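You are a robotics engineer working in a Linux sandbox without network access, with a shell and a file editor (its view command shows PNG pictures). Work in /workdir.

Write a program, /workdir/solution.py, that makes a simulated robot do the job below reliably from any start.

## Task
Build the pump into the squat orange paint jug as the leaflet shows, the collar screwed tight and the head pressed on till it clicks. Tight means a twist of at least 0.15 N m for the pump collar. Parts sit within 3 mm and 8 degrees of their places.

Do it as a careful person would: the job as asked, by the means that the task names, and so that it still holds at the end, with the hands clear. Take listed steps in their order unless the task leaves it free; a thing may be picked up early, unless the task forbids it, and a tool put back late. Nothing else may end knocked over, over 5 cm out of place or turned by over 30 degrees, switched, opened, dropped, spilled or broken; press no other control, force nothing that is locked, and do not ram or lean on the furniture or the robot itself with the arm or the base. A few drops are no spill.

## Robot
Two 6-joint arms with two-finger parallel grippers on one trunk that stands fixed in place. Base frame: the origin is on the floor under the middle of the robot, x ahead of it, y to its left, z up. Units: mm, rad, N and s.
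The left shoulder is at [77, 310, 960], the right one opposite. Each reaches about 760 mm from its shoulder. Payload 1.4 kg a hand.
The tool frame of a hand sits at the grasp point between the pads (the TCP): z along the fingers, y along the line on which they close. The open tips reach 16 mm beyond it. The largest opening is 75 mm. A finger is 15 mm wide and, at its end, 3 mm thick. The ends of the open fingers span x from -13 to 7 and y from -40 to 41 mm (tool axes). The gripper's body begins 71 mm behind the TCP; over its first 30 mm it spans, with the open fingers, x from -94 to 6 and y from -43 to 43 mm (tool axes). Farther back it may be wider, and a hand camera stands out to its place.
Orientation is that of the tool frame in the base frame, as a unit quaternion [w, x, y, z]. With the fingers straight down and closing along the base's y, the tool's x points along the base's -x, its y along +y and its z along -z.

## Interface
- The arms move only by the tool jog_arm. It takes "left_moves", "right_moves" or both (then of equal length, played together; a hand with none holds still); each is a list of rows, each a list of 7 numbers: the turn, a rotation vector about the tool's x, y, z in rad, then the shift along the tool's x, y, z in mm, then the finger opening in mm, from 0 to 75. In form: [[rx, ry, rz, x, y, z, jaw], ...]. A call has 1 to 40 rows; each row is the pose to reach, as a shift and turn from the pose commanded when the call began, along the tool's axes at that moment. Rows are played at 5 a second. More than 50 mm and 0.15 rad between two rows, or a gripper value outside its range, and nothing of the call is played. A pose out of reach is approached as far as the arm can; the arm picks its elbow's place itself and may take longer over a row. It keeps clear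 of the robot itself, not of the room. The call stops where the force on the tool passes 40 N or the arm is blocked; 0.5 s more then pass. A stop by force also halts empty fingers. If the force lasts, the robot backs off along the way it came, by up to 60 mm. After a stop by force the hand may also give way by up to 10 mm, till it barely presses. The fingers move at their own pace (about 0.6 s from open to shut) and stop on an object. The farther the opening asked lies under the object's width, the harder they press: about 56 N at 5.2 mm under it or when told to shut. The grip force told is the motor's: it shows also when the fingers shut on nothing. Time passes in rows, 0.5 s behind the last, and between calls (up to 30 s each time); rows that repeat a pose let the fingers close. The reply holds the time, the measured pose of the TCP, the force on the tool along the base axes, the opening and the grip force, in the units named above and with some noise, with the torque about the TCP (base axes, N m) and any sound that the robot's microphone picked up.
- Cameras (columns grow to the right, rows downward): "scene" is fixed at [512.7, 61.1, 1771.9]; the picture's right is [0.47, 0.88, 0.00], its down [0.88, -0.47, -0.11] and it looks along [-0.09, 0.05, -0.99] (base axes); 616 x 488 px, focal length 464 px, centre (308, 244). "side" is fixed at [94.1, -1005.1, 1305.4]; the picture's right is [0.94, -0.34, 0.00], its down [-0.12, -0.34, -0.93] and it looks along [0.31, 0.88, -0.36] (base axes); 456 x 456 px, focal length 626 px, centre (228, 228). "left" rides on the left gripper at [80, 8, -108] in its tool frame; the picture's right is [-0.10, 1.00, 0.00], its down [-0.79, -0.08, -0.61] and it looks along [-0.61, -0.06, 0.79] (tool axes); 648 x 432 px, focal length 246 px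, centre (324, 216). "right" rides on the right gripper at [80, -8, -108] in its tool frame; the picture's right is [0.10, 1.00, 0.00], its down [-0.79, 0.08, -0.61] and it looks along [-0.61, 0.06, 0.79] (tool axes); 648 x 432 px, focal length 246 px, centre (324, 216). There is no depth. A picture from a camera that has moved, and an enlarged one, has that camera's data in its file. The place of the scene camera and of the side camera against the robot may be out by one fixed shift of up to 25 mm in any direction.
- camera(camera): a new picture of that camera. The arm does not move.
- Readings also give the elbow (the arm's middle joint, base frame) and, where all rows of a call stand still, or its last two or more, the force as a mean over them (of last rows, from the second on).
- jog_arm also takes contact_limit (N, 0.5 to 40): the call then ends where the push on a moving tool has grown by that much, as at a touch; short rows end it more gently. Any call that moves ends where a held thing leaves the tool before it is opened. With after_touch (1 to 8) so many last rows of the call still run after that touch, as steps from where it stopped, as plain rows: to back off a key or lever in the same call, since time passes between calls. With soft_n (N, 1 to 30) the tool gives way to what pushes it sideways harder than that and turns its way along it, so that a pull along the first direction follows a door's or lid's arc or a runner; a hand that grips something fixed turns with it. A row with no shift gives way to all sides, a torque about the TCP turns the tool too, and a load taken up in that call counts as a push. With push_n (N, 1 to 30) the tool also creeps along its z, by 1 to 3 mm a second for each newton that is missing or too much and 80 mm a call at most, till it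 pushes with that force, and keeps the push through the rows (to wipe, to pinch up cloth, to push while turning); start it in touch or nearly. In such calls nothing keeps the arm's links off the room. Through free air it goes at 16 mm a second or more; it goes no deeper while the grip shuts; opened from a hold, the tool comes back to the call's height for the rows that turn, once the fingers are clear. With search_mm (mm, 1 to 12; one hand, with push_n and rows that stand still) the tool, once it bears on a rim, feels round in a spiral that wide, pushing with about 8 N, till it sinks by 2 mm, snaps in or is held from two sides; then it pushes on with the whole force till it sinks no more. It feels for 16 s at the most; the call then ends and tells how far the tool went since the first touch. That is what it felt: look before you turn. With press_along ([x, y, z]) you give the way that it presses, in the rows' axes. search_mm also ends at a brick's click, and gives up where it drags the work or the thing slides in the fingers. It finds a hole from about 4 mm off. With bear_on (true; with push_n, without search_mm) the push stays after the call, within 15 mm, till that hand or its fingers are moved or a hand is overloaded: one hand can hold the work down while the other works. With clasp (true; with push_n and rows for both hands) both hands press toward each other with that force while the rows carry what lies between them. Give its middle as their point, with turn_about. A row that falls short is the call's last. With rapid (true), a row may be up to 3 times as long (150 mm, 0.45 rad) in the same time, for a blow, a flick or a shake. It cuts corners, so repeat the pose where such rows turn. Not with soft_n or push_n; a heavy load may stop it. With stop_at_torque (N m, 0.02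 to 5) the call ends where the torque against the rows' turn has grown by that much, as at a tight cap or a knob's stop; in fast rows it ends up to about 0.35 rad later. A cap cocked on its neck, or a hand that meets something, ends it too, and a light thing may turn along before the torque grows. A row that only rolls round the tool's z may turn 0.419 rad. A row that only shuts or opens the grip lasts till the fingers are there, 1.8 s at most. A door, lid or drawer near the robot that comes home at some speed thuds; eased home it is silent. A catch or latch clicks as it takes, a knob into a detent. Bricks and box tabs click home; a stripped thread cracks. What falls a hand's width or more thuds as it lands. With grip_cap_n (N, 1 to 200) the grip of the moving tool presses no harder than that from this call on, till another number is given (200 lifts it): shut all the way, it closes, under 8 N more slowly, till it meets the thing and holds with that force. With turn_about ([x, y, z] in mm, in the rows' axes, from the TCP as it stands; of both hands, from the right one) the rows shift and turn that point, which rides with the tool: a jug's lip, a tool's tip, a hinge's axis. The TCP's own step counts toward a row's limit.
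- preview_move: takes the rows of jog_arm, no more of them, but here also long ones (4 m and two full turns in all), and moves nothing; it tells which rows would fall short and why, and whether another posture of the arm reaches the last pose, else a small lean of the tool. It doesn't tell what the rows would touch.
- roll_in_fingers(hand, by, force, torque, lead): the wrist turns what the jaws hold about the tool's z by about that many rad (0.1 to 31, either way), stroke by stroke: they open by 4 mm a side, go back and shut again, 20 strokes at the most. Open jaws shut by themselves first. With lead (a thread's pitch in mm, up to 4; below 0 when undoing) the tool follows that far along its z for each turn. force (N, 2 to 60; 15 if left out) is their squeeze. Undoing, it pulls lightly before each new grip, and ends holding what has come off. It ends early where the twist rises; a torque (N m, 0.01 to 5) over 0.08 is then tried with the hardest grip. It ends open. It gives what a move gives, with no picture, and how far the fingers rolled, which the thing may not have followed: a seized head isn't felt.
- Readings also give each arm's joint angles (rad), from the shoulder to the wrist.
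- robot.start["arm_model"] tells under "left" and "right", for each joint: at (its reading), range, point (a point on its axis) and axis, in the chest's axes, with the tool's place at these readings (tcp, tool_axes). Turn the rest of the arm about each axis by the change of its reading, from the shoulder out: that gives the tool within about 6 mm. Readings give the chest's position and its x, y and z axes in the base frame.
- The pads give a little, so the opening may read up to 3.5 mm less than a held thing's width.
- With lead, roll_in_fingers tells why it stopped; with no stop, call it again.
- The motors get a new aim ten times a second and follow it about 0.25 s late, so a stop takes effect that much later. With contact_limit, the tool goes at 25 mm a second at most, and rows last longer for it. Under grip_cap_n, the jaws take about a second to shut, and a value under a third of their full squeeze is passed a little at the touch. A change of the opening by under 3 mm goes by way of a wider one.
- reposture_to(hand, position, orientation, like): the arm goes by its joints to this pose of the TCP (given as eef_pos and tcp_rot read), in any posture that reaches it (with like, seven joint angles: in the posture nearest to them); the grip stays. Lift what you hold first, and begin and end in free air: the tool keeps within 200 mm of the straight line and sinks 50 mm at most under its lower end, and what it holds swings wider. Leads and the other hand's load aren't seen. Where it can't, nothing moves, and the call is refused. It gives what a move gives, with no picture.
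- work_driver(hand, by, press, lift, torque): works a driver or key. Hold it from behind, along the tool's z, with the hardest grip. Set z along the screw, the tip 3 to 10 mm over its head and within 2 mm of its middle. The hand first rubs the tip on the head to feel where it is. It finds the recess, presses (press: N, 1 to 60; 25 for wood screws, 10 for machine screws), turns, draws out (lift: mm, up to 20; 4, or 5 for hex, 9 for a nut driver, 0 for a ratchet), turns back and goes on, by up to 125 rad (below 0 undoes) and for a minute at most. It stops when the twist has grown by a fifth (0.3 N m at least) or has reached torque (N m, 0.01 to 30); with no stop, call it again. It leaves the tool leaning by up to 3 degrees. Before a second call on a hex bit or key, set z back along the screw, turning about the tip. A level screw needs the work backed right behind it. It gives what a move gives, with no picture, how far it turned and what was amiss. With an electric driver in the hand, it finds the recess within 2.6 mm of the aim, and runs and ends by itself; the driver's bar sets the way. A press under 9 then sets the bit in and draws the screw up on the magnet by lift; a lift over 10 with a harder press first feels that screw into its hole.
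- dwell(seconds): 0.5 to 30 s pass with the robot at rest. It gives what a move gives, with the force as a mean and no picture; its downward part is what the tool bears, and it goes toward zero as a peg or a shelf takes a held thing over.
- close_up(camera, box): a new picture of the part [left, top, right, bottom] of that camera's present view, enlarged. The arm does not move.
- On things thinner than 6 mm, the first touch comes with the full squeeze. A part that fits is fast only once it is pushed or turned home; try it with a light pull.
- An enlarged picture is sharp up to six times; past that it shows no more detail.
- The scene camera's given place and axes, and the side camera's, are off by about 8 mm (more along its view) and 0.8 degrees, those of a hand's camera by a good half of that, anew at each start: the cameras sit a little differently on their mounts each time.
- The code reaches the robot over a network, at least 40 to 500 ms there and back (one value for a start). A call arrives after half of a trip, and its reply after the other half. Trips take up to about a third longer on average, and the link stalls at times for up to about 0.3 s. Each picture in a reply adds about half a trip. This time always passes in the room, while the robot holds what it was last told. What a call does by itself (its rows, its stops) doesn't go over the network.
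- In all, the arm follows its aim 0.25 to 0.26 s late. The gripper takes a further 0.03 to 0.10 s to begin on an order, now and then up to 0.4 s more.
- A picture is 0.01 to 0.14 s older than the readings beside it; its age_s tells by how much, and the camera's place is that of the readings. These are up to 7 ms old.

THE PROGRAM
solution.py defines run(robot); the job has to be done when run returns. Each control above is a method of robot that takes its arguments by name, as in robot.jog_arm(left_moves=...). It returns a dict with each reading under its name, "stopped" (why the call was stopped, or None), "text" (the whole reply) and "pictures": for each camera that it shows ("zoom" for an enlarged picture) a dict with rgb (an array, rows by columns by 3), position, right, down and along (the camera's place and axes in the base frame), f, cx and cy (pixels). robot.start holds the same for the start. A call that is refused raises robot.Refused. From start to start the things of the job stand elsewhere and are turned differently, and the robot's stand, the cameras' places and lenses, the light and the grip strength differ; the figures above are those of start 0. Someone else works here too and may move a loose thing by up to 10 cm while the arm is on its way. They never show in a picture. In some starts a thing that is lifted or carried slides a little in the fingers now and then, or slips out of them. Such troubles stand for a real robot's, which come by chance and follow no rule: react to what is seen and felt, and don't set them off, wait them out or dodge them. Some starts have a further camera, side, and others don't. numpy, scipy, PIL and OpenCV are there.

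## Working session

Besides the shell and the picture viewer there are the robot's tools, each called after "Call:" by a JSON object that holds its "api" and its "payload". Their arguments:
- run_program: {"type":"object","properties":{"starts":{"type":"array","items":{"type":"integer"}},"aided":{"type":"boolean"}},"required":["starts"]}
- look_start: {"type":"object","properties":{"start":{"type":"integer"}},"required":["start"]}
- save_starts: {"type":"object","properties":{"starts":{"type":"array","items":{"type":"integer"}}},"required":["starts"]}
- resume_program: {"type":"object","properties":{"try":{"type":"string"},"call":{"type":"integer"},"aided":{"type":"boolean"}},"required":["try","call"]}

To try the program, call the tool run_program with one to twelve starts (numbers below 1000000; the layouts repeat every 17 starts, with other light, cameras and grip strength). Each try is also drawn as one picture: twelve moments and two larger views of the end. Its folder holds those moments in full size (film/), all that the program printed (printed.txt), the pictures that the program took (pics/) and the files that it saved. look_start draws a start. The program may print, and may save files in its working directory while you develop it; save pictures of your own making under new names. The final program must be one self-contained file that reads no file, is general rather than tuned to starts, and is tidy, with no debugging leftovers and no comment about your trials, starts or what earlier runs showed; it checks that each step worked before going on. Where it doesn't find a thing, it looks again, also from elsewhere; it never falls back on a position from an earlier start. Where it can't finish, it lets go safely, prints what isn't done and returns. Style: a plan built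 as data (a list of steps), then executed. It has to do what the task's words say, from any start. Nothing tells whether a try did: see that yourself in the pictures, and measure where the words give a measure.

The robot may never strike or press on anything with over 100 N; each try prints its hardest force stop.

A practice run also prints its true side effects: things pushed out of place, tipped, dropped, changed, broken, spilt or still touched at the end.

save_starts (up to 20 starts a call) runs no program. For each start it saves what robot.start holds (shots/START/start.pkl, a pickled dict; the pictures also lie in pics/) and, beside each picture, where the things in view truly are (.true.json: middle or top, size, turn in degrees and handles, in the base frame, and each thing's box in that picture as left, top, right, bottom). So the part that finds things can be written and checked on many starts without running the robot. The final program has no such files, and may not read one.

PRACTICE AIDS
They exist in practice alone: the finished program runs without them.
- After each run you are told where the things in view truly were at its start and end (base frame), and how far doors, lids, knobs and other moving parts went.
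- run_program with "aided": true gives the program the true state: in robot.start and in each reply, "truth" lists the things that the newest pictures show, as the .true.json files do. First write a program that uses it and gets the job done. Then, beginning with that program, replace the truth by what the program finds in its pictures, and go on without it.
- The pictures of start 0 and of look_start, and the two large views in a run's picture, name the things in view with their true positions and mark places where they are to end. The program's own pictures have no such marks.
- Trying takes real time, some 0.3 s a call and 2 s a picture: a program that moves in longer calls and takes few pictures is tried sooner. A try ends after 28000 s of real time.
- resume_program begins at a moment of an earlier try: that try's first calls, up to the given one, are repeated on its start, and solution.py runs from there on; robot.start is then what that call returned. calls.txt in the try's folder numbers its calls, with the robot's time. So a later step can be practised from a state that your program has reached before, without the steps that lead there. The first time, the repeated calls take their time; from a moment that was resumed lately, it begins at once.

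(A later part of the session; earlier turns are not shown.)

```bash
cd /workdir; cat src/f_find.py; cat dev.py replay.py build.py
```

```text
# ---------------------------------------------------------------- finding things by their colours

# Log brightness, red less green and green less blue, all against the table's colour; then how far each may stray.
TONES = {
    "table": ((-0.05, 0, 0), (0.35, 0.03, 0.03)),
    "orange": ((0, 0.23, 0.24), (0.6, 0.08, 0.08)),
    "wood": ((0, 0.085, 0.105), (0.45, 0.035, 0.04)),
    "red": ((-0.45, 0.32, -0.01), (0.6, 0.14, 0.05)),
    "blue": ((-0.2, -0.11, -0.16), (0.6, 0.07, 0.08)),
    "white": ((0.55, 0, -0.01), (0.28, 0.03, 0.035)),
    "black": ((-1.2, 0.02, 0.02), (0.55, 0.09, 0.09)),
}


def circle(radius, z, count=8):
    a = np.arange(count) * 2 * np.pi / count
    return np.c_[radius * np.cos(a), radius * np.sin(a), 0 * a + z]


def frame_of(half_x, half_y, z):
    corners = np.array([(1, 1, 1), (-1, 1, 1), (-1, -1, 1), (1, -1, 1)]) * (half_x, half_y, z)
    return np.concatenate([np.linspace(corners[k - 1], corners[k], 4, endpoint=False) for k in range(4)])


# Points on and round each thing, and the tone that they show.
MARKS = {
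    "jug": [("orange", np.r_[circle(44, 90, 12), circle(28, 110)]), ("table", circle(72, 30, 12))],
    "collar": [("white", circle(12.5, 32)), ("black", circle(1.5, 31, 3)), ("table", circle(34, 8))],
    "ring": [("red", circle(9, 12)), ("table", circle(19, 4))],
    "board": [("wood", frame_of(67, 52, 12)), ("table", frame_of(86, 71, 0)),
              ("table", np.linspace((-35, 25, 15), (-35, 25, 60), 4))],
    "block": [("wood", frame_of(38, 28, 12)), ("table", frame_of(55, 45, 0))],
    "piston": [("blue", np.linspace((0, 0, 25), (0, 0, 65), 4))],
    "head": [("black", np.r_[circle(8, 27, 5), np.linspace((0, -22, 20), (0, -55, 20), 5)])],
}

CELL = 3.0
PLAN_GRID = np.stack(np.meshgrid(np.arange(150, 850, CELL), np.arange(-560, 480, CELL), indexing="ij"), -1)


class Tones:
    """How well each place over the table shows each tone in a view."""

    def __init__(self, view, level):
        self.view, self.level, self.plans = view, level, {}
        colours = self.sample(view.smooth, 0)[90:160, 90:250].reshape(-1, 3)
        colours = colours[(np.ptp(colours, axis=1) < 0.3 * colours.max(1)) & (colours.max(1) > 45)]
        relative = (view.smooth + 2) / (np.median(colours, axis=0) if len(colours) > 50 else np.full(3, 110))
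        total = relative.sum(2, keepdims=True)
        self.features = np.concatenate([np.log(total / 3), -np.diff(relative, axis=2) / total], 2)
        self.maps = {}

    def map(self, tone):
        if tone not in self.maps:
            usual, spread = TONES[tone]
            self.maps[tone] = np.exp(-0.5 * (((self.features - usual) / spread) ** 2).sum(2)).astype(np.float32)
        return self.maps[tone]

    def sample(self, image, z):
        pixels, depth = self.view.project(np.dstack([PLAN_GRID, np.full(PLAN_GRID.shape[:2], self.level + z)]))
        pixels = np.where(depth[..., None] > 30, pixels, -9).astype(np.float32)
        return cv2.remap(image, pixels[..., 0], pixels[..., 1], cv2.INTER_LINEAR)

    def at(self, tone, point):
        """The tone at a point that is given against a place on the table, for every such place."""
        key = (tone, 4 * round(point[2] / 4))
        if key not in self.plans:
            self.plans[key] = np.pad(self.sample(self.map(tone), key[1]), 60)
        i, j = np.rint(point[:2] / CELL).astype(int) + 60
        return self.plans[key][i:i + PLAN_GRID.shape[0], j:j + PLAN_GRID.shape[1]]

    def places(self, marks, yaws):
        """The few best poses on the table for the marks, with their scores."""
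        best = np.zeros(PLAN_GRID.shape[:2], np.float32)
        best_yaw = np.zeros_like(best)
        for yaw in yaws:
            score = 1.0
            for tone, points in marks:
                score = score * (0.03 + sum(self.at(tone, p) for p in points @ rot(UP * yaw).T) / len(points))
            best_yaw[score > best] = yaw
            best = np.maximum(best, score)
        found = []
        for _ in range(3):
            cell = np.unravel_index(best.argmax(), best.shape)
            found.append((best[cell] ** (1 / len(marks)), upright(*PLAN_GRID[cell], 0, best_yaw[cell])))
            best[np.linalg.norm(PLAN_GRID - PLAN_GRID[cell], axis=2) < 30] = 0
        return found

    def label_votes(self, belief, jug, yaws):
        """For each turn of the jug, how well its label would explain which of its wall is not orange."""
        out = circle(1, 0, 180)
        points = (jug.point() + 52.8 * out + np.array([17, 24, 32, 48, 56, 63])[:, None, None] * UP).reshape(-1, 3)
        weights = (unit(self.view.camera.point() - points) * np.tile(out, (6, 1))).sum(1) - 0.15
        weights = (weights.clip(0) * belief.in_sight(self.view, points)).reshape(6, -1)
        weights = np.minimum(weights, np.minimum(np.roll(weights, 1, 1), np.roll(weights, -1, 1)))
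        pixels = self.view.project(points)[0].astype(np.float32).reshape(6, -1, 2)
        orange, pale = (cv2.remap(image, pixels[..., 0], pixels[..., 1], cv2.INTER_LINEAR)
                        for image in (self.map("orange"), self.map("white") + self.map("table")))
        bearings = np.arctan2(out[:, 1], out[:, 0])
        covered = np.abs(wrap(bearings - yaws[:, None] + np.pi / 2)) < LABEL_HALF
        return covered @ ((pale.clip(0, 1) - orange) * weights).sum(0)


class Finder(Workshop):
    """Finding things anywhere on the table."""

    # Places for a hand with a view of the table: x, y outward, z and the turn toward the middle.
    LOOKOUTS = ((300, 400, 980, 0.6), (330, 150, 1010, 0.2), (200, 520, 1020, 0.7))

    def park(self, arm, lookout=0):
        x, y, z, yaw = self.LOOKOUTS[lookout]
        goal = pose((x, y * arm.sign, z), leaning(-yaw * arm.sign, 0.65))
        if np.linalg.norm(arm.tool.point() - goal[:3, 3]) > 30:
            self.travel(arm, goal)

    def viewpoints(self, cameras):
        """The cameras where they are, and then again with the hands at each of their lookouts."""
        yield from cameras
        for lookout in range(len(self.LOOKOUTS)):
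            for arm in self.arms:
                if arm.held or arm.jaw > 0:
                    self.park(arm, lookout)
            yield from cameras

    def find(self, things):
        for camera in self.viewpoints([self.scene] + [arm.camera for arm in self.arms]):
            view = self.picture(camera)
            self.take_in(view)
            tones = Tones(view, self.table.point()[2])
            things = [thing for thing in things if not self.spot(thing, tones)]
            if not things:
                return
        raise Lost(things)

    def spot(self, thing, tones):
        """Looks more closely at the places whose colours suit the thing, till its outline fits one."""
        marks = list(MARKS.get(thing.name, ()))
        for child in self.things.values():
            if child.parent is thing and child.shown and child.name in MARKS:
                marks.append((MARKS[child.name][0][0], apply(child.T, MARKS[child.name][0][1])))
        turns = thing.name in ("board", "block", "head")
        size = max(np.linalg.norm(solid.centre) + solid.reach for solid in thing.solids)
        camera, before = tones.view.camera, self.belief.copy()
        for score, T in tones.places(marks, np.radians(np.arange(0, 360, 6)) if turns else [0]) if marks else ():
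            if score < 0.42:
                break
            self.belief.place(thing, self.table, T, [80, 80, 0, 0, 0, 5 * turns])
            self.belief.tie(thing, camera, 5)
            report = self.take_in(self.picture(camera, thing.point(20), 0.8 * size + 20))
            counts, shares = np.transpose([report[member] for member in self.family(thing)])
            if counts.sum() > 20 and counts @ shares > 0.76 * counts.sum():
                return True
            self.belief.restore(before)
        return False

    def look_round(self, arm, subject):
        """A wide look, which also follows up the other things if they have been moved."""
        view = self.picture(arm.camera)
        standing = self.standing()
        for thing in standing:
            self.unsettle(thing, 0.7)
        report = self.fit(view, list({subject, self.base_of(subject)}))
        for thing in misfits(report, standing):
            level = self.table.point()[2]
            self.spot(thing, Tones(view, level)) or self.spot(thing, Tones(self.picture(self.scene), level))

    def find_label(self, arm):
        """The turn of the jug, from an end of its label on which the colours and the edges agree."""
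        yaws = np.radians(np.arange(0.5, 360))
        for camera in self.viewpoints([arm.camera, self.other(arm).camera, self.scene]):
            view = self.picture(camera, self.jug.point(55), 80)
            self.fit(view, [self.jug], (1, 4, 12))
            votes = Tones(view, self.table.point()[2]).label_votes(self.belief, self.jug, yaws)
            yaw = yaws[votes.argmax()]
            if votes[np.abs(wrap(yaws - yaw)) > np.radians(8)].max() > votes.max() - 1.5:
                continue
            before = self.belief.copy()
            self.belief.place(self.label, self.jug, upright(0, 0, 0, yaw - yaw_of(self.jug.world())), [0, 0, 0, 0, 0, 2])
            count, share = self.belief.refine([view], [self.label], self.belief.seek(view, [self.label]))[self.label]
            self.label.shown = False
            found, doubt = yaw_of(self.label.world()), np.sqrt(self.belief.cover[self.label.slot, self.label.slot][5, 5])
            if count > 25 and share > 0.6 and doubt < 0.015 and abs(wrap(found - yaw)) < np.radians(4):
                return found
            self.belief.restore(before)
        raise Trouble("the jug's label is not to be seen")
# development wrapper: logging, overlays, truth
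import sys,pickle,time,os,traceback
sys.path.insert(0,'/workdir')
import pump
from pump import *
from PIL import Image
np.set_printoptions(precision=1,suppress=True,linewidth=170)
LOG=None
def log(*a):
    global LOG
    if LOG is None: LOG=open('dev.log','w')
    print(*a,file=LOG,flush=True)
def say(*a): log(*a); print(*a)
def overlay(B,view,frames):
    im=np.clip(view.rgb*1.2,0,255).astype(np.uint8).copy()
    s=B.match(view,frames,1.0)
    if s is not None:
        _,met=B.weigh(s,np.zeros(len(s['owner'])),1.0)
        for (u,v),m in zip(s['pixels'],met):
            cv2.circle(im,(int(round(u)),int(round(v))),1,(0,255,0) if m>.4 else (255,0,255),-1)
    return im
def short(n): return n.split()[-1]
class Spy:
    def __init__(s,r): s.r=r; s.start=r.start; s.Refused=r.Refused; s.n=0; s.truth={}; s.note(r.start); s.t=0
    def note(s,rep):
        for t in rep.get('truth') or []: s.truth[short(t['name'])]=t
    def __getattr__(s,k):
        f=getattr(s.r,k)
        def g(**kw):
            rep=f(**kw); s.n+=1; s.note(rep); s.last=rep; s.t=rep.get('t',s.t)
            keys=('t:','left_','right_','chest','left joints','right joints')
            extra=[l for l in rep['text'].split('\n') if l and not l.startswith(keys)]
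            if k not in('camera','close_up') and (extra or rep['stopped']): log('  #%d EVENT'%s.n,k,extra)
            return rep
        return g
class Dev(Job):
    npic=0; verbose=False
    def __init__(s,robot): s.seen={}; super().__init__(Spy(robot))
    def drive(s,arm,postures,**o):
        goal=arm.forward(postures[-1]); p0=arm.tool.point(); r=super().drive(arm,postures,**o)
        log('  #%d drive'%s.robot.n,arm.side[0],len(postures),'asked',goal[:3,3]-p0,'err',arm.tool.point()-goal[:3,3],'F',arm.force,'w',arm.width,'q3 %.1f'%arm.q[2])
        return r
    def bear(s,arm,tools,pushes,*a,**o):
        goal=tools[-1]; p0=arm.tool.point(); r=super().bear(arm,tools,pushes,*a,**o)
        log('  #%d bear'%s.robot.n,arm.side[0],len(tools),'push %.0f'%np.max(pushes),'asked',goal[:3,3]-p0,'err',arm.tool.point()-goal[:3,3],'F',arm.force,'T10',arm.torque*10,'w',arm.width)
        return r
    def jaws(s,arm,opening,**o):
        super().jaws(arm,opening,**o); log('  #%d jaws'%s.robot.n,arm.side[0],opening,'->',arm.width,'F',arm.force,'grip',s.robot.last[arm.side+'_grip_force'])
    def slip(s,arm,step):
        q=arm.q; super().slip(arm,step)
        if s.verbose: log('     slip',step*1e3,'got',(arm.q-q)*1e3,'c,h',arm.friction.mean[:12]*1e3)
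    def settle(s,arm,goal,level=1.0,height=2.0,point=PAD,**k):
        n=s.robot.n; m=apply(arm.tool.world(),point)-apply(goal,point); r=super().settle(arm,goal,level,height,point,**k)
        log('  #%d settle'%s.robot.n,arm.side[0],r,'calls',s.robot.n-n,'from',m,'left',apply(arm.tool.world(),point)-apply(goal,point),'tol %.1f'%level,height); return r
    def pack(s):
        fr=s.belief.frames; c=s.belief.copy()
        return [(T,fr.index(p) if p else None,sh) for T,p,sh in c[0]],c[1].astype(np.float64)
    def take_in(s,view):
        t=time.process_time(); before=[x.tool.world() for x in s.arms]; c=s.pack(); hb=[x.held.T if x.held else None for x in s.arms]
        rep=super().take_in(view); s.check_truth()
        frames=[f for f in s.belief.frames if f.present() and f.solids]
        name='p%03d'%s.npic; s.npic+=1
        Image.fromarray(overlay(s.belief,view,frames)).save(name+'.jpg',quality=85)
        ok,png=cv2.imencode('.jpg',view.rgb.astype(np.uint8),[cv2.IMWRITE_JPEG_QUALITY,97,cv2.IMWRITE_JPEG_SAMPLING_FACTOR,cv2.IMWRITE_JPEG_SAMPLING_FACTOR_444])
        pickle.dump(dict(jpg=png,f=view.f,centre=view.centre,cam=view.camera.name,copy=c,after=s.pack(),truth=dict(s.robot.truth)),open(name+'.pkl','wb'))
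        held=['held %s'%(twist_of(inv(pose(PAD))@x.held.T@inv(b)@pose(PAD))*[1,1,1,57,57,57]) for x,b in zip(s.arms,hb) if x.held]
        log(name,'#%d'%s.robot.n,view.camera.name,'f%d'%view.f,'%.1fs'%(time.process_time()-t),'dtool',*[(x.tool.world()[:3,3]-b[:3,3]) for x,b in zip(s.arms,before) if x.side==view.camera.name],*held,' '.join('%s:%d/%.2f'%(k.name.replace(' finger','F'),n,sh) for k,(n,sh) in rep.items() if n>5))
        return rep
    def spot(s,thing,tones):
        r=super().spot(thing,tones); log('SPOT',thing.name,tones.view.camera.name,r,thing.point(),'yaw %.0f'%np.degrees(yaw_of(thing.world())),s.robot.truth.get(thing.name,{}).get('centre')); return r
    def find_label(s,arm):
        r=super().find_label(arm); log('LABEL %.1f'%np.degrees(r),'sd %.2f'%np.degrees(s.belief.cover[s.label.slot,s.label.slot][5,5]**.5),s.robot.truth.get('jug',{}).get('yaw')); return r
    def choose_grip(s,part):
        arm,grip=super().choose_grip(part); T=s.things[part.name].world()@grip
        log('GRIP',part.name,arm.side,'lean %.0f yaw %.0f'%(np.degrees(np.arccos(-grip[2,2])),np.degrees(np.arctan2(T[1,2],T[0,2])))); return arm,grip
    def choose_stroke(s,part,angle):
        arm,grip,a=super().choose_stroke(part,angle); T=s.things[part.name].world()@grip
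        log('STROKE',part.name,arm.side,'lean %.0f yaw %.0f asked %.0f gets %.0f'%(np.degrees(np.arccos(-grip[2,2])),np.degrees(np.arctan2(T[1,2],T[0,2])),np.degrees(angle),np.degrees(a))); return arm,grip,a
    def sink(s,part,arm,spin,depth):
        z=s.height_in_jug(arm.held); r=super().sink(part,arm,spin,depth); log('SINK' if r else 'CATCH',part.name,'%.1f -%.1f -> %.1f off %.1f tilt %.1f'%(z,depth,s.height_in_jug(arm.held),s.off_centre(part,part.gates[-1]),np.degrees(tilt_of(arm.held.world())))); return r
    def note(s,twist,slip): log('PULL Tz %.2f slip %.1f'%(twist,slip))
    def troubled(s,e): say('TROUBLE call',s.robot.n,'pic',s.npic,repr(e)[:200])
    def check_truth(s):
        for k,t in s.robot.truth.items():
            c=np.array(t.get('centre',[0,0,0]),float); o=s.seen.get(k)
            if o is not None and np.linalg.norm(c-o)>12 and not (k in s.things and s.things[k].parent in [a.tool for a in s.arms]): log('  TRUTH moved',k,o,'->',c,'tilt',t.get('tilt'))
            s.seen[k]=c
    def state(s,name):
        th=s.things[name]; M=inv(s.things['jug'].world())@th.world(); t=s.robot.truth.get(name,{})
        log('STATE',name,'world',th.point(),'in jug',M[:3,3],'tilt %.1f yaw %.0f'%(np.degrees(tilt_of(M)),np.degrees(yaw_of(th.world()))),'truth',t.get('centre'),t.get('tilt'),t.get('foot_top_z'),t.get('yaw'),'jug',s.robot.truth.get('jug',{}).get('centre'),s.robot.truth.get('jug',{}).get('yaw'))
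    def save(s,tag):
        r=s.robot; s.robot=None; pickle.dump((s,r.n,r.start),open('state_%s.pkl'%tag,'wb')); s.robot=r; log('SAVED',tag,'at call',r.n)
    @staticmethod
    def load(path,robot):
        s,n,start=pickle.load(open('/workdir/runs/'+path,'rb')); s.robot=Spy(robot); s.robot.n=n; s.robot.start=start; s.robot.note(start); s.robot.note(robot.start); s.npic=0
        for f in s.things.values(): f.solids=list(SHAPES[f.name])
        return s
def go(J,first=0,last=99):
    t0=time.time()
    for k,(title,step,*args) in list(enumerate(PLAN))[first:last+1]:
        log('=====',k,title)
        if J.attempt(step,*args):
            say('GAVE UP at',title); return
        if args: J.state(args[0].name)
        J.save(str(k)); log('DONE',k,'call',J.robot.n,'t',J.robot.t,'real %.0f'%(time.time()-t0))
    say('finished: calls',J.robot.n,'t',J.robot.t,'real %.0f'%(time.time()-t0))
from dev import *
from mont import mont
import glob
class Dummy:
    Refused=Exception
    def __init__(s,n): s.start=pickle.load(open('/workdir/shots/%d/start.pkl'%(n%17),'rb'))
_J=None
def load(path,after=False):
    global _J
    d=pickle.load(open(path,'rb'))
    if _J is None: _J=Job(Dummy(0))
    J=_J; fr=J.belief.frames; st,cov=d['after' if after else 'copy']
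    J.belief.restore(([(T,None if p is None else fr[p],sh) for T,p,sh in st],cov))
    for a in J.arms:
        a.held=next((t for t in J.things.values() if t.parent is a.tool),None)
    cam=next(f for f in fr if f.name==d['cam'])
    v=View(cam,dict(rgb=cv2.imdecode(d['jpg'],1),f=d['f'],cx=d['centre'][0]+.5,cy=d['centre'][1]+.5))
    return J,v,d
def rep_str(rep): return ' '.join('%s:%d/%.2f'%(k.name.replace(' finger','F'),n,sh) for k,(n,sh) in rep.items() if n>5)
def section(v,frame,rr,z0,z1,k=10):
    W=frame.world(); e=apply(inv(W),v.camera.point()); side=unit(np.cross(UP,e))
    R,Z=np.meshgrid(np.arange(-rr,rr,1/k),np.arange(z1,z0,-1/k)); P=apply(W,R[...,None]*side+Z[...,None]*UP)
    px=v.project(P)[0].astype(np.float32); im=np.clip(cv2.remap(v.rgb,px[...,0],px[...,1],cv2.INTER_CUBIC)*1.2,0,255).astype(np.uint8)
    for z in range(int(np.ceil(z0)),int(z1)+1):
        y=int(round((z1-z)*k)); cv2.line(im,(0,y),(14 if z%5==0 else 5,y),(255,0,0),1)
        if z%10==0: cv2.putText(im,str(z),(16,y+4),0,.4,(255,0,0))
    for s in frame.solids:
        if isinstance(s,Lathe) and np.allclose(s.T,np.eye(4)):
            for r,z in s.rz:
                for sg in(1,-1): cv2.circle(im,(int(round((rr+sg*r)*k)),int(round((z1-z)*k))),2,(0,255,0),-1)
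    return im
import glob
open('/workdir/pump.py','w').write('\n\n'.join(open(f).read() for f in sorted(glob.glob('/workdir/src/*.py'))))
```

```bash
cd /workdir; cat src/g_job.py
```

```text
# ---------------------------------------------------------------- the job

@dataclass
class Gate:
    """A narrow place on a part's way in (mm)."""

    name: str           # the thing that the part meets,
    mouth: float        # at this height of that thing
    own: float          # and this height of its own
    within: float       # how well it has to be centred


@dataclass
class Part:
    """How a part is handled (mm, N). Heights are those above its own foot, or of its foot in the jug."""

    name: str
    width: float        # across the grip
    height: float
    grip: float         # height of the pads
    squeeze: float
    gates: tuple
    release: float      # height in the jug at which it is let go
    seat: float         # height at which it rests,
    slack: float        # give or take; None where it is out of sight


BARREL = Part("barrel", 26.4, 137.2, 136, 30, (Gate("jug", NECK_TOP, 0, 3), Gate("jug", NECK_TOP, 63, 1)), 14, 12.1, 1.5)
BALL = Part("ball", 14, 14, 11, 15, (Gate("barrel", 137.2, 0, 1.5),), 149, 74, None)
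SPRING = Part("spring", 18.6, 33.2, 32, 15, (Gate("barrel", 137.2, 0, 1),), 130.5, 91, None)
PISTON = Part("piston", 11.8, 70.2, 62, 25, (Gate("barrel", 137.2, 0, 0.9),), 126.5, 125.2, 2.5)
COLLAR = Part("collar", 48.2, 32.1, 12.5, 40,
              (Gate("piston", 70.2, 0, 3), Gate("piston", 70.2, 27, 1), Gate("jug", NECK_TOP, 0, 0.8)), 126.5, 128, 7)
RING = Part("ring", 22.7, 13, 10.5, 20, (Gate("piston", 70.2, 0, 0.9),), 156, 153.6, 2)
HEAD = Part("head", 32.6, 27.9, 23, 200, (Gate("piston", 70.2, 0, 0.8),), 183.3, 183.8, 2.5)
PARTS = {part.name: part for part in (BARREL, BALL, SPRING, PISTON, COLLAR, RING, HEAD)}

HOVER = 4.0
COLLAR_HOME, COLLAR_PITCH, TIGHT = 121.9, 4.0, 0.15
TRIES = 5
SPINS = np.radians(np.arange(0, 360, 10))


def grip_pose(part, spin, lean):
    """The tool's pose in the part's frame."""
    return pose(UP * part.grip, leaning(spin, lean)) @ pose(-PAD)


def spout_in_the_way(part, spins):
    return (np.abs(wrap(spins - np.pi / 2)) > np.radians(46)) & (part is HEAD)


def turned(T, centre, angle):
    """A pose turned about the upright through a point."""
    return upright(*centre, angle) @ pose(-centre) @ T


class Handler(Finder):
    """Taking parts up, carrying them to the jug and turning them there."""

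    # ------------------------------------------------------------ choosing

    def rate(self, arm, tool_sets, opening, ignore):
        """A cost for each set of poses that the tool has to take: low for easy reach and much room."""
        tool_sets = np.asarray(tool_sets)
        postures, margins = arm.solve(tool_sets)
        postures, margins = postures.reshape(len(tool_sets), -1, 6), margins.reshape(len(tool_sets), -1).min(1)
        bend = np.abs(postures[..., 4] - np.pi / 2).max(1)
        stretch = np.maximum(1.1 - postures[..., 2].min(1), 0)
        cost = np.where(margins > 0.07, 15 * np.maximum(0.2 - margins, 0) + 0.5 * bend + 12 * stretch ** 2, np.inf)
        fine = np.isfinite(cost)
        if fine.any():
            gaps = self.room(arm, postures[fine], opening, ignore).reshape(fine.sum(), -1).min(1)
            cost[fine] += np.where(gaps > 0.5, 2 * np.maximum(1 - gaps / 12, 0), np.inf)
        return cost

    def column(self, part, grip):
        """The tool's highest and lowest pose over the jug."""
        top = self.hover(part.gates[0]) + 18
        return [pose(self.jug.point(z)) @ grip for z in (top, part.release)]

    def rate_putting(self, part, arm, grips):
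        return self.rate(arm, [self.column(part, grip) for grip in grips], part.width + 8,
                         [self.things[part.name]] + self.family(self.jug))

    def lift_of(self, part):
        """How far a part has to rise to be clear of what it stands in."""
        thing = self.things[part.name]
        if self.jug in thing.chain():
            return self.column(part, np.eye(4))[0][2, 3] - thing.point()[2]
        return 100.0 if part is BARREL else 40.0

    def choose_grip(self, part):
        """The arm and the tool's pose on the part that suit both ends of the move."""
        thing, lift = self.things[part.name], self.lift_of(part)
        best = (np.inf,)
        for arm in self.arms:
            for lean in np.radians(np.arange(25, 80, 5)):
                grips = np.array([grip_pose(part, spin, lean) for spin in SPINS])
                taking = self.rate(arm, [[raised(thing.world() @ grip, z) for z in (0, lift)] for grip in grips],
                                   part.width + 14, self.family(self.jug if self.jug in thing.chain() else thing))
                taking[spout_in_the_way(part, SPINS)] = np.inf
                across = max(-arm.sign * thing.point()[1], 0)
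                cost = taking.min() + self.rate_putting(part, arm, grips).min() + 2 * abs(lean - 0.75) + across / 200
                if cost < best[0]:
                    best = (cost, arm, grips[taking.argmin()])
        if not np.isfinite(best[0]):
            raise Trouble("no hand can take the %s to the jug" % part.name)
        return best[1:]

    def choose_spin(self, part, arm):
        """The turn with which the held part is best put in."""
        costs = self.rate_putting(part, arm, [upright(0, 0, 0, spin) @ inv(arm.held.T) for spin in SPINS])
        if part is HEAD:
            costs += 0.7 * np.abs(wrap(SPINS - yaw_of(self.label.world())))
        if not np.isfinite(costs.min()):
            raise Trouble("the jug is out of the %s hand's reach" % arm.side)
        return SPINS[costs.argmin()]

    def choose_stroke(self, part, angle):
        """The arm and grip that can turn a part on the jug by the most of an angle, and how far that is."""
        thing, step = self.things[part.name], np.radians(5)
        spins = np.arange(72) * step * np.sign(angle)
        steps = min(int(abs(angle) / step) + 1, 36)
        best = (np.inf,)
        for arm in self.arms:
            for lean in np.radians(np.arange(35, 70, 5)):
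                grips = np.array([grip_pose(part, spin, lean) for spin in spins])
                costs = self.rate(arm, [[thing.world() @ grip] for grip in grips], 75, self.family(self.jug))
                worst = np.maximum.accumulate([np.roll(costs, -k) for k in range(steps + 1)])
                worst[worst > 1.7] = np.inf
                worst[:, spout_in_the_way(part, spins)] = np.inf
                worst += 3 * step * (steps - np.arange(steps + 1))[:, None] + abs(lean - 0.8)
                length, first = np.unravel_index(worst.argmin(), worst.shape)
                if length and worst[length, first] < best[0]:
                    best = (worst[length, first], arm, grips[first], np.clip(angle, -length * step, length * step))
        if not np.isfinite(best[0]):
            raise Trouble("no hand can turn the %s" % part.name)
        return best[1:]

    # ------------------------------------------------------------ the idle hand

    def watch(self, arm, focus, keep_off):
        """Puts the idle hand's camera where it sees the focus from across the working hand's line of sight."""
        sight = focus - (keep_off[0] @ self.other(arm).camera.T)[:3, 3]
        options = []
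        for bearing in arm.bearing(focus) + np.radians(np.arange(-70, 71, 10)):
            for distance in (220, 260, 300, 350):
                for lean in np.radians((35, 45)):
                    axes = leaning(bearing, lean)
                    eye = focus - distance * rot(UP * bearing) @ [np.cos(0.35), 0, -np.sin(0.35)]
                    across = abs(np.sin(bearing - np.arctan2(sight[1], sight[0])))
                    options.append((pose(eye - axes @ arm.camera.T[:3, 3], axes), distance / 150 - 4 * across))
        tools = np.array([T for T, _ in options])
        costs = self.rate(arm, tools[:, None], 75, ()) + [cost for _, cost in options]
        arm.jaw, fine = 75.0, np.flatnonzero(np.isfinite(costs))
        if len(fine):
            gaps = self.apart(arm, arm.solve(tools[fine])[0], self.other(arm).solve(keep_off)[0])
            costs[fine[gaps < 10]] = np.inf
        if np.isfinite(costs.min()):
            self.travel(arm, tools[costs.argmin()])
        else:
            self.park(arm)

    def make_way(self, arm, keep_off):
        """Parks the idle hand if it is near the poses that the working hand is to take."""
        postures = arm.solve(keep_off)[0]
        if self.apart(arm, np.r_[postures, np.linspace(arm.posture(), postures[0], 6)[1:]]).min() < 20:
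            self.park(self.other(arm))

    # ------------------------------------------------------------ taking hold

    def reach_for(self, part, arm, grip):
        """Brings the open fingers round a part, looking at it on the way down."""
        thing = self.things[part.name]
        clear = part.height - part.grip + 14.5
        arm.jaw = min(75.0, part.width + 30)
        self.make_way(arm, [raised(thing.world() @ grip, z) for z in (50, 0, self.lift_of(part))])
        before = thing.point()
        self.travel(arm, raised(thing.world() @ grip, clear + 30))
        self.look_round(arm, thing)
        if np.linalg.norm(thing.point() - before) > 15:
            raise Trouble("the %s has been moved" % part.name)
        arm.jaw = min(75.0, part.width + 14)
        for height, within, radius in ((clear, 2, 45), (5, 1.5, 35)):
            self.settle(arm, raised(thing.world() @ grip, height), within, 2.5)
            self.look(arm, thing.point(part.grip), max(radius, part.width), thing)
        self.settle(arm, thing.world() @ grip, 1.0, 1.0)

    def grasp(self, part, arm):
        self.jaws(arm, 0, grip_cap_n=part.squeeze)
        if abs(arm.width - part.width + 1) > 3:
            raise Trouble("the fingers closed to %.1f mm on the %s" % (arm.width, part.name))

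    def pick(self, part):
        """Returns the arm that holds the part."""
        thing = self.things[part.name]
        for arm in self.arms:
            if arm.held is thing:
                return arm
        arm, grip = self.choose_grip(part)
        lift = self.lift_of(part)
        self.reach_for(part, arm, grip)
        self.grasp(part, arm)
        self.homes.setdefault(thing, (thing.parent, thing.T))
        T = inv(arm.tool.world()) @ thing.world()
        T[:3, :3] = swing(T[:3, 2], unit(T[:3, 2] * [1, 0, 1])) @ T[:3, :3]
        T[:3, 3] += apply(inv(arm.tool.world()), thing.point(part.grip)) * [1, 0, 1] - apply(T, UP * part.grip)
        self.belief.place(thing, arm.tool, T, [1.2, 0.3, 1.2, 0.5, 1.5, 0.5], inv(T) @ pose(PAD))
        arm.held, arm.hold_width = thing, arm.width
        self.slide(arm, raised(arm.tool.world(), lift))
        self.look(arm, thing.point(part.grip - min(part.height / 3, 20)), 40, thing)
        return arm

    # ------------------------------------------------------------ putting in

    def height_in_jug(self, thing):
        return thing.point()[2] - self.jug.point()[2]

    def mouth(self, gate):
        return self.things[gate.name].point(gate.mouth)

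    def hover(self, gate):
        """The height in the jug at which a part is centred for a gate."""
        return (self.mouth(gate) - self.jug.point())[2] - gate.own + HOVER

    def over(self, arm, gate, height, spin):
        """The tool's pose that holds its part upright over a gate, with its foot at a height in the jug."""
        return upright(*self.mouth(gate)[:2], self.jug.point(height)[2], spin) @ inv(arm.held.T)

    def off_centre(self, part, gate):
        """How far a part's axis lies from that of the gate, where the two meet."""
        thing = self.things[part.name]
        own = np.clip((self.mouth(gate) - thing.point())[2], 0, part.height)
        return np.linalg.norm(apply(inv(self.things[gate.name].world()), thing.point(own))[:2])

    def line_up(self, part, arm, gate, spin):
        """Centres the held part just above a gate, looking from two sides after each move."""
        met, held = self.things[gate.name], arm.held
        for _ in range(7):
            goal = self.over(arm, gate, self.hover(gate), spin)
            self.settle(arm, goal, 0.7 * gate.within, 2.0, apply(held.T, UP * gate.own))
            for viewer in (self.other(arm), arm):
                self.look(viewer, self.mouth(gate) + UP * (3 - gate.own / 3 * (part is COLLAR)), 32, held, met)
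            if self.off_centre(part, gate) < gate.within:
                return
        raise Trouble("the %s could not be centred" % part.name)

    def offer(self, part):
        """Takes a part to the jug and through its gates, up to the last. Returns the arm and the part's turn."""
        arm = self.pick(part)
        watcher, spin = self.other(arm), self.choose_spin(part, arm)
        column = self.column(part, upright(0, 0, 0, spin) @ inv(arm.held.T))
        met, mouth = self.things[part.gates[0].name], self.mouth(part.gates[0])
        self.make_way(arm, column)
        self.travel(arm, column[0])
        self.watch(watcher, mouth, column)
        self.look_round(watcher, self.jug)
        if np.linalg.norm(self.mouth(part.gates[0]) - mouth) > 15:
            raise Trouble("the jug has been moved")
        self.look(arm, None, None, arm.held)
        self.look(watcher, mouth + UP * min(part.height / 2 + 10, 55), max(part.height / 2 + 10, 50), arm.held, met)
        for gate in part.gates:
            self.line_up(part, arm, gate, spin)
        return arm, spin

    def sink(self, part, arm, spin, depth):
        """Takes the held part a short step down through its last gate, with no push. Returns whether it went in."""
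        held, gate = arm.held, part.gates[-1]
        before = self.height_in_jug(held)
        stop = self.bear(arm, between(arm.tool.world(), self.over(arm, gate, before - depth, spin), 5), 0)
        self.unsettle(held, 1.2)
        self.unsettle(self.things[gate.name], 0.5)
        top, mouth = held.point(part.height), self.mouth(gate)
        self.look(self.other(arm), (top + mouth) / 2, max(abs(top[2] - mouth[2]) / 2 + 12, 36), held, self.things[gate.name])
        return not stop and self.height_in_jug(held) < before - 0.45 * depth and self.off_centre(part, gate) < 4

    def lower(self, part, arm, spin):
        """Lowers the held part to where it is let go. Where it catches, it is lifted out and centred anew."""
        gate, catches = part.gates[-1], 0
        while (above := self.height_in_jug(arm.held) - part.release) > 3.5:
            if not self.sink(part, arm, spin, min(above, 14)):
                catches += 1
                if catches > 4:
                    raise Trouble("the %s keeps catching on the %s" % (part.name, gate.name))
                now = arm.tool.world()
                self.bear(arm, between(now, raised(now, self.hover(gate) + 2 - self.height_in_jug(arm.held)), 5), 0)
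                self.look(self.other(arm), self.mouth(gate) + 5 * UP, 36, arm.held, self.things[gate.name])
                self.line_up(part, arm, gate, spin)

    def let_go(self, part, arm):
        """Opens the fingers, takes the hand up and away, and allows for what the touch has shifted."""
        thing = self.things[part.name]
        T = inv(self.jug.world()) @ thing.world()
        arm.held = None
        self.belief.place(thing, self.jug, T, [1, 1, 2, 1, 1, 3 * (part is HEAD)])
        self.jaws(arm, part.width + 14)
        self.slide(arm, raised(arm.tool.world(), part.height - part.grip + 30))
        for member in self.family(self.jug):
            self.unsettle(member, 0.5 if member is self.jug else 2)

    def seat(self, part):
        """Checks that a part which was let go has come to rest in its place."""
        thing = self.things[part.name]
        focus, yaw = thing.point(part.grip), yaw_of(thing.T)
        viewers = sorted(self.arms, key=lambda arm: -np.linalg.norm(arm.tool.point() - focus))
        if part.slack is None:
            before = self.belief.copy()
            count, share = self.look(viewers[0], focus, 40)[thing]
            if count >= 14 and share > 0.72:
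                raise Trouble("the %s is stuck in the barrel's mouth" % part.name)
            self.belief.restore(before)
            self.belief.place(thing, self.jug, upright(0, 0, part.seat), [0] * 6)
            thing.shown = False
            return
        self.belief.place(thing, self.jug, upright(0, 0, part.seat, yaw), [0.7, 0.7, 1 + part.slack / 2, 1, 1, 3 * (part is HEAD)])
        for viewer in viewers:
            self.look(viewer, thing.point(part.height - 15), 48, thing)
        if abs(self.height_in_jug(thing) - part.seat) > part.slack:
            raise Trouble("the %s rests %.1f mm off its seat" % (part.name, self.height_in_jug(thing) - part.seat))

    def turn(self, arm, thing, angle, push):
        """Turns the gripped thing about its upright while pushing it down."""
        hold = arm.tool.world()
        angles = np.r_[0, 0, angle * eased(abs(angle) / 0.06)]
        pushes = np.minimum(np.arange(1, len(angles) + 1) / 2, 1) * push
        stop = self.bear(arm, [turned(hold, thing.point(), a) for a in angles], pushes)
        if stop:
            raise Trouble("the hand was stopped while turning the %s: %s" % (thing.name, stop))

    def ease(self, arm, opening):
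        """Takes the push off a hand and opens it."""
        self.bear(arm, [arm.tool.world()] * 3, [3, 1.5, 0])
        self.jaws(arm, opening)

    def back_off(self, arm):
        """Takes a hand, with what it holds, straight up out of the work."""
        if not arm.held and arm.jaw == 0:
            self.jaws(arm, arm.width + 14)
        tools = [raised(arm.tool.world(), z) for z in range(0, 170, 10)]
        postures, margins = arm.solve(tools, arm.q)
        free = (self.room(arm, postures) > 15) | (np.roll(margins, -1) < 0) | (np.arange(len(tools)) == len(tools) - 1)
        if free.argmax():
            self.bear(arm, between(tools[0], tools[free.argmax()], 6), 0)


class Job(Handler):
    """The steps of the plan. Each may be begun again after trouble."""

    def survey(self):
        for arm in self.arms:
            self.park(arm)
        names = ("jug", "board", "collar", "ring", "block")
        self.find([self.things[name] for name in names])
        for arm in self.arms:
            self.look(arm, np.mean([self.things[name].point(40) for name in names], 0), 200, self.jug)

    def insert(self, part):
        arm, spin = self.offer(part)
        self.lower(part, arm, spin)
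        self.let_go(part, arm)
        self.seat(part)

    def screw(self, part):
        """Turns the collar stroke by stroke till it is all but home."""
        collar = self.things[part.name]
        arm, grip, sweep = self.choose_stroke(part, -2.0)
        self.park(self.other(arm))
        self.reach_for(part, arm, grip)
        for _ in range(16):
            above = self.height_in_jug(collar) - COLLAR_HOME
            angle = np.clip(0.3 - above * 2 * np.pi / COLLAR_PITCH, sweep, -0.2)
            self.grasp(part, arm)
            self.turn(arm, collar, angle, 6)
            self.ease(arm, 75)
            self.belief.loosen(collar, [0.2, 0.2, 1.5 + 2 * (above > 6), 0.3, 0.3, 0])
            self.unsettle(self.jug, 1)
            self.look(arm, collar.point(15), 45, collar)
            if self.height_in_jug(collar) < COLLAR_HOME + 0.5:
                return self.slide(arm, raised(arm.tool.world(), 45))
            start = collar.world() @ grip
            self.drive(arm, self.postures(arm, [turned(start, collar.point(), a) for a in angle * (1 - eased(-angle / 0.08))]))
            self.look(arm, collar.point(15), 45, collar)
            self.settle(arm, collar.world() @ grip, 1.2, 2)
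        raise Trouble("the collar does not run home")

    def tighten(self, part):
        """Twists the collar in short pulls while pressing the jug on the table, till the jug has to turn with it.

        A bare jug gives way at about 0.1 N m; each newton of push adds 0.014 N m to that.
        """
        collar = self.things[part.name]
        arm, grip, sweep = self.choose_stroke(part, -1.0)
        watcher = self.other(arm)
        self.park(watcher)
        yaw = self.find_label(watcher)
        self.reach_for(part, arm, grip)
        self.grasp(part, arm)
        hold, dragged = arm.tool.world(), 0.0
        shares = np.r_[np.zeros(5), np.linspace(0, 1, 8), np.ones(6)]
        pushes = np.r_[np.linspace(6, 18, 5), np.full(10, 18), np.linspace(15, 7, 4)]
        for pull in range(max(round(-sweep / 0.2), 2)):
            self.bear(arm, [turned(hold, collar.point(), -0.2 * (pull + share)) for share in shares], pushes)
            twist, before, yaw = arm.torque[2], yaw, self.find_label(watcher)
            slip = np.degrees(wrap(before - yaw))
            dragged += slip * (slip > 5)
            self.note(twist, slip)
            if dragged and (twist > TIGHT or dragged > 14):
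                break
        self.ease(arm, 75)
        self.belief.loosen(collar, [0.1, 0.1, 0.5, 0.2, 0.2, 0])
        self.unsettle(self.jug, 1.5)
        self.look(arm, collar.point(15), 45, collar)
        self.slide(arm, raised(arm.tool.world(), 45))
        if not dragged or self.height_in_jug(collar) > COLLAR_HOME + 1:
            raise Trouble("the collar is not tight")

    def note(self, *a):
        pass

    def press(self, part):
        """Pushes the head on with a little more force each time till it clicks. The push eases within the same call."""
        head = self.things[part.name]
        if not self.clicked:
            self.find_label(self.arms[0])
            arm, spin = self.offer(part)
            self.sink(part, arm, spin, self.height_in_jug(head) - self.hover(part.gates[0]) + HOVER + 3)
            self.heard = ""
            for push in (9, 14, 19, 24):
                start, depth = arm.tool.world(), self.height_in_jug(head) - part.release
                tools = [raised(start, -depth * share) for share in np.linspace(0, 2, 21).clip(0, 1)]
                self.bear(arm, tools, push * (1 - np.abs(np.linspace(-1, 1, 21))))
                self.clicked = "snap" in self.heard or "click" in self.heard
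                if self.clicked:
                    break
                self.unsettle(head, 1)
                self.unsettle(self.things["piston"], 1.5)
                self.look(self.other(arm), head.point(5), 45, head)
                if self.height_in_jug(head) > part.release + 9:
                    raise Trouble("the head has not found the stem")
            else:
                raise Trouble("the head has not clicked")
            self.let_go(part, arm)
        self.seat(part)

    def aim(self, part):
        """Turns the head till its spout is over the middle of the label."""
        head = self.things[part.name]
        for _ in range(5):
            angle = wrap(self.find_label(self.arms[0]) - yaw_of(head.world()))
            if abs(angle) < np.radians(3):
                return
            arm, grip, angle = self.choose_stroke(part, angle)
            self.make_way(arm, [turned(head.world() @ grip, head.point(), a) for a in (0, angle)])
            self.reach_for(part, arm, grip)
            self.grasp(part, arm)
            hold = arm.tool.world()
            self.turn(arm, head, angle, 1)
            head.T = head.T @ upright(0, 0, 0, wrap(yaw_of(arm.tool.world()) - yaw_of(hold)))
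            self.let_go(part, arm)
            self.seat(part)
        raise Trouble("the spout does not stay over the label")

    def put_back(self, arm):
        """Sets what a hand holds down where it was taken from."""
        thing = arm.held
        if thing:
            part, (parent, T) = PARTS[thing.name], self.homes[thing]
            self.park(self.other(arm))
            self.travel(arm, raised(parent.world() @ T @ inv(thing.T), 20 + 80 * (part is BARREL)))
            self.take_in(self.picture(arm.camera))
            self.bear(arm, between(arm.tool.world(), parent.world() @ T @ inv(thing.T), 5), 0)
            arm.held = None
            self.belief.place(thing, parent, T, [1, 1, 1, 1, 1, 1])
            self.jaws(arm, part.width + 14)

    def withdraw(self):
        for arm in self.arms:
            self.back_off(arm)
            self.park(arm)

    def recover(self, trouble):
        """Frees the hands and finds what has gone astray."""
        for arm in self.arms:
            self.back_off(arm)
        lost = [self.base_of(thing) for thing in getattr(trouble, "things", ())]
        lost = [thing for thing in dict.fromkeys(lost) if thing.parent is self.table]
        if lost:
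            self.find(lost)

    def attempt(self, step, *arguments):
        """Carries out a step, beginning it anew after trouble. Returns the last trouble if it cannot be done."""
        trouble = None
        for _ in range(TRIES):
            try:
                if trouble:
                    self.recover(trouble)
                step(self, *arguments)
                return None
            except (Trouble, self.robot.Refused) as error:
                trouble = error
                self.troubled(error)
        return trouble

    def troubled(self, error):
        pass


PLAN = [
    ("find the things", Job.survey),
    ("put the barrel into the jug", Job.insert, BARREL),
    ("put the ball into the barrel", Job.insert, BALL),
    ("put the spring on the ball", Job.insert, SPRING),
    ("put the piston on the spring", Job.insert, PISTON),
    ("set the collar on the jug's neck", Job.insert, COLLAR),
    ("screw the collar down", Job.screw, COLLAR),
    ("tighten the collar", Job.tighten, COLLAR),
    ("put the dose ring on the stem", Job.insert, RING),
    ("press the head on till it clicks", Job.press, HEAD),
    ("turn the spout over the label", Job.aim, HEAD),
    ("take the hands clear", Job.withdraw),
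]


def run(robot):
    job = Job(robot)
    for index, (_, step, *arguments) in enumerate(PLAN):
        trouble = job.attempt(step, *arguments)
        if trouble:
            for arm in job.arms:
                job.attempt(Job.put_back, arm)
            job.attempt(Job.withdraw)
            print("Stopped because %s. Not done: %s." % (trouble, "; ".join(title for title, *_ in PLAN[index:])))
            return
    print("The pump is built into the jug.")
```

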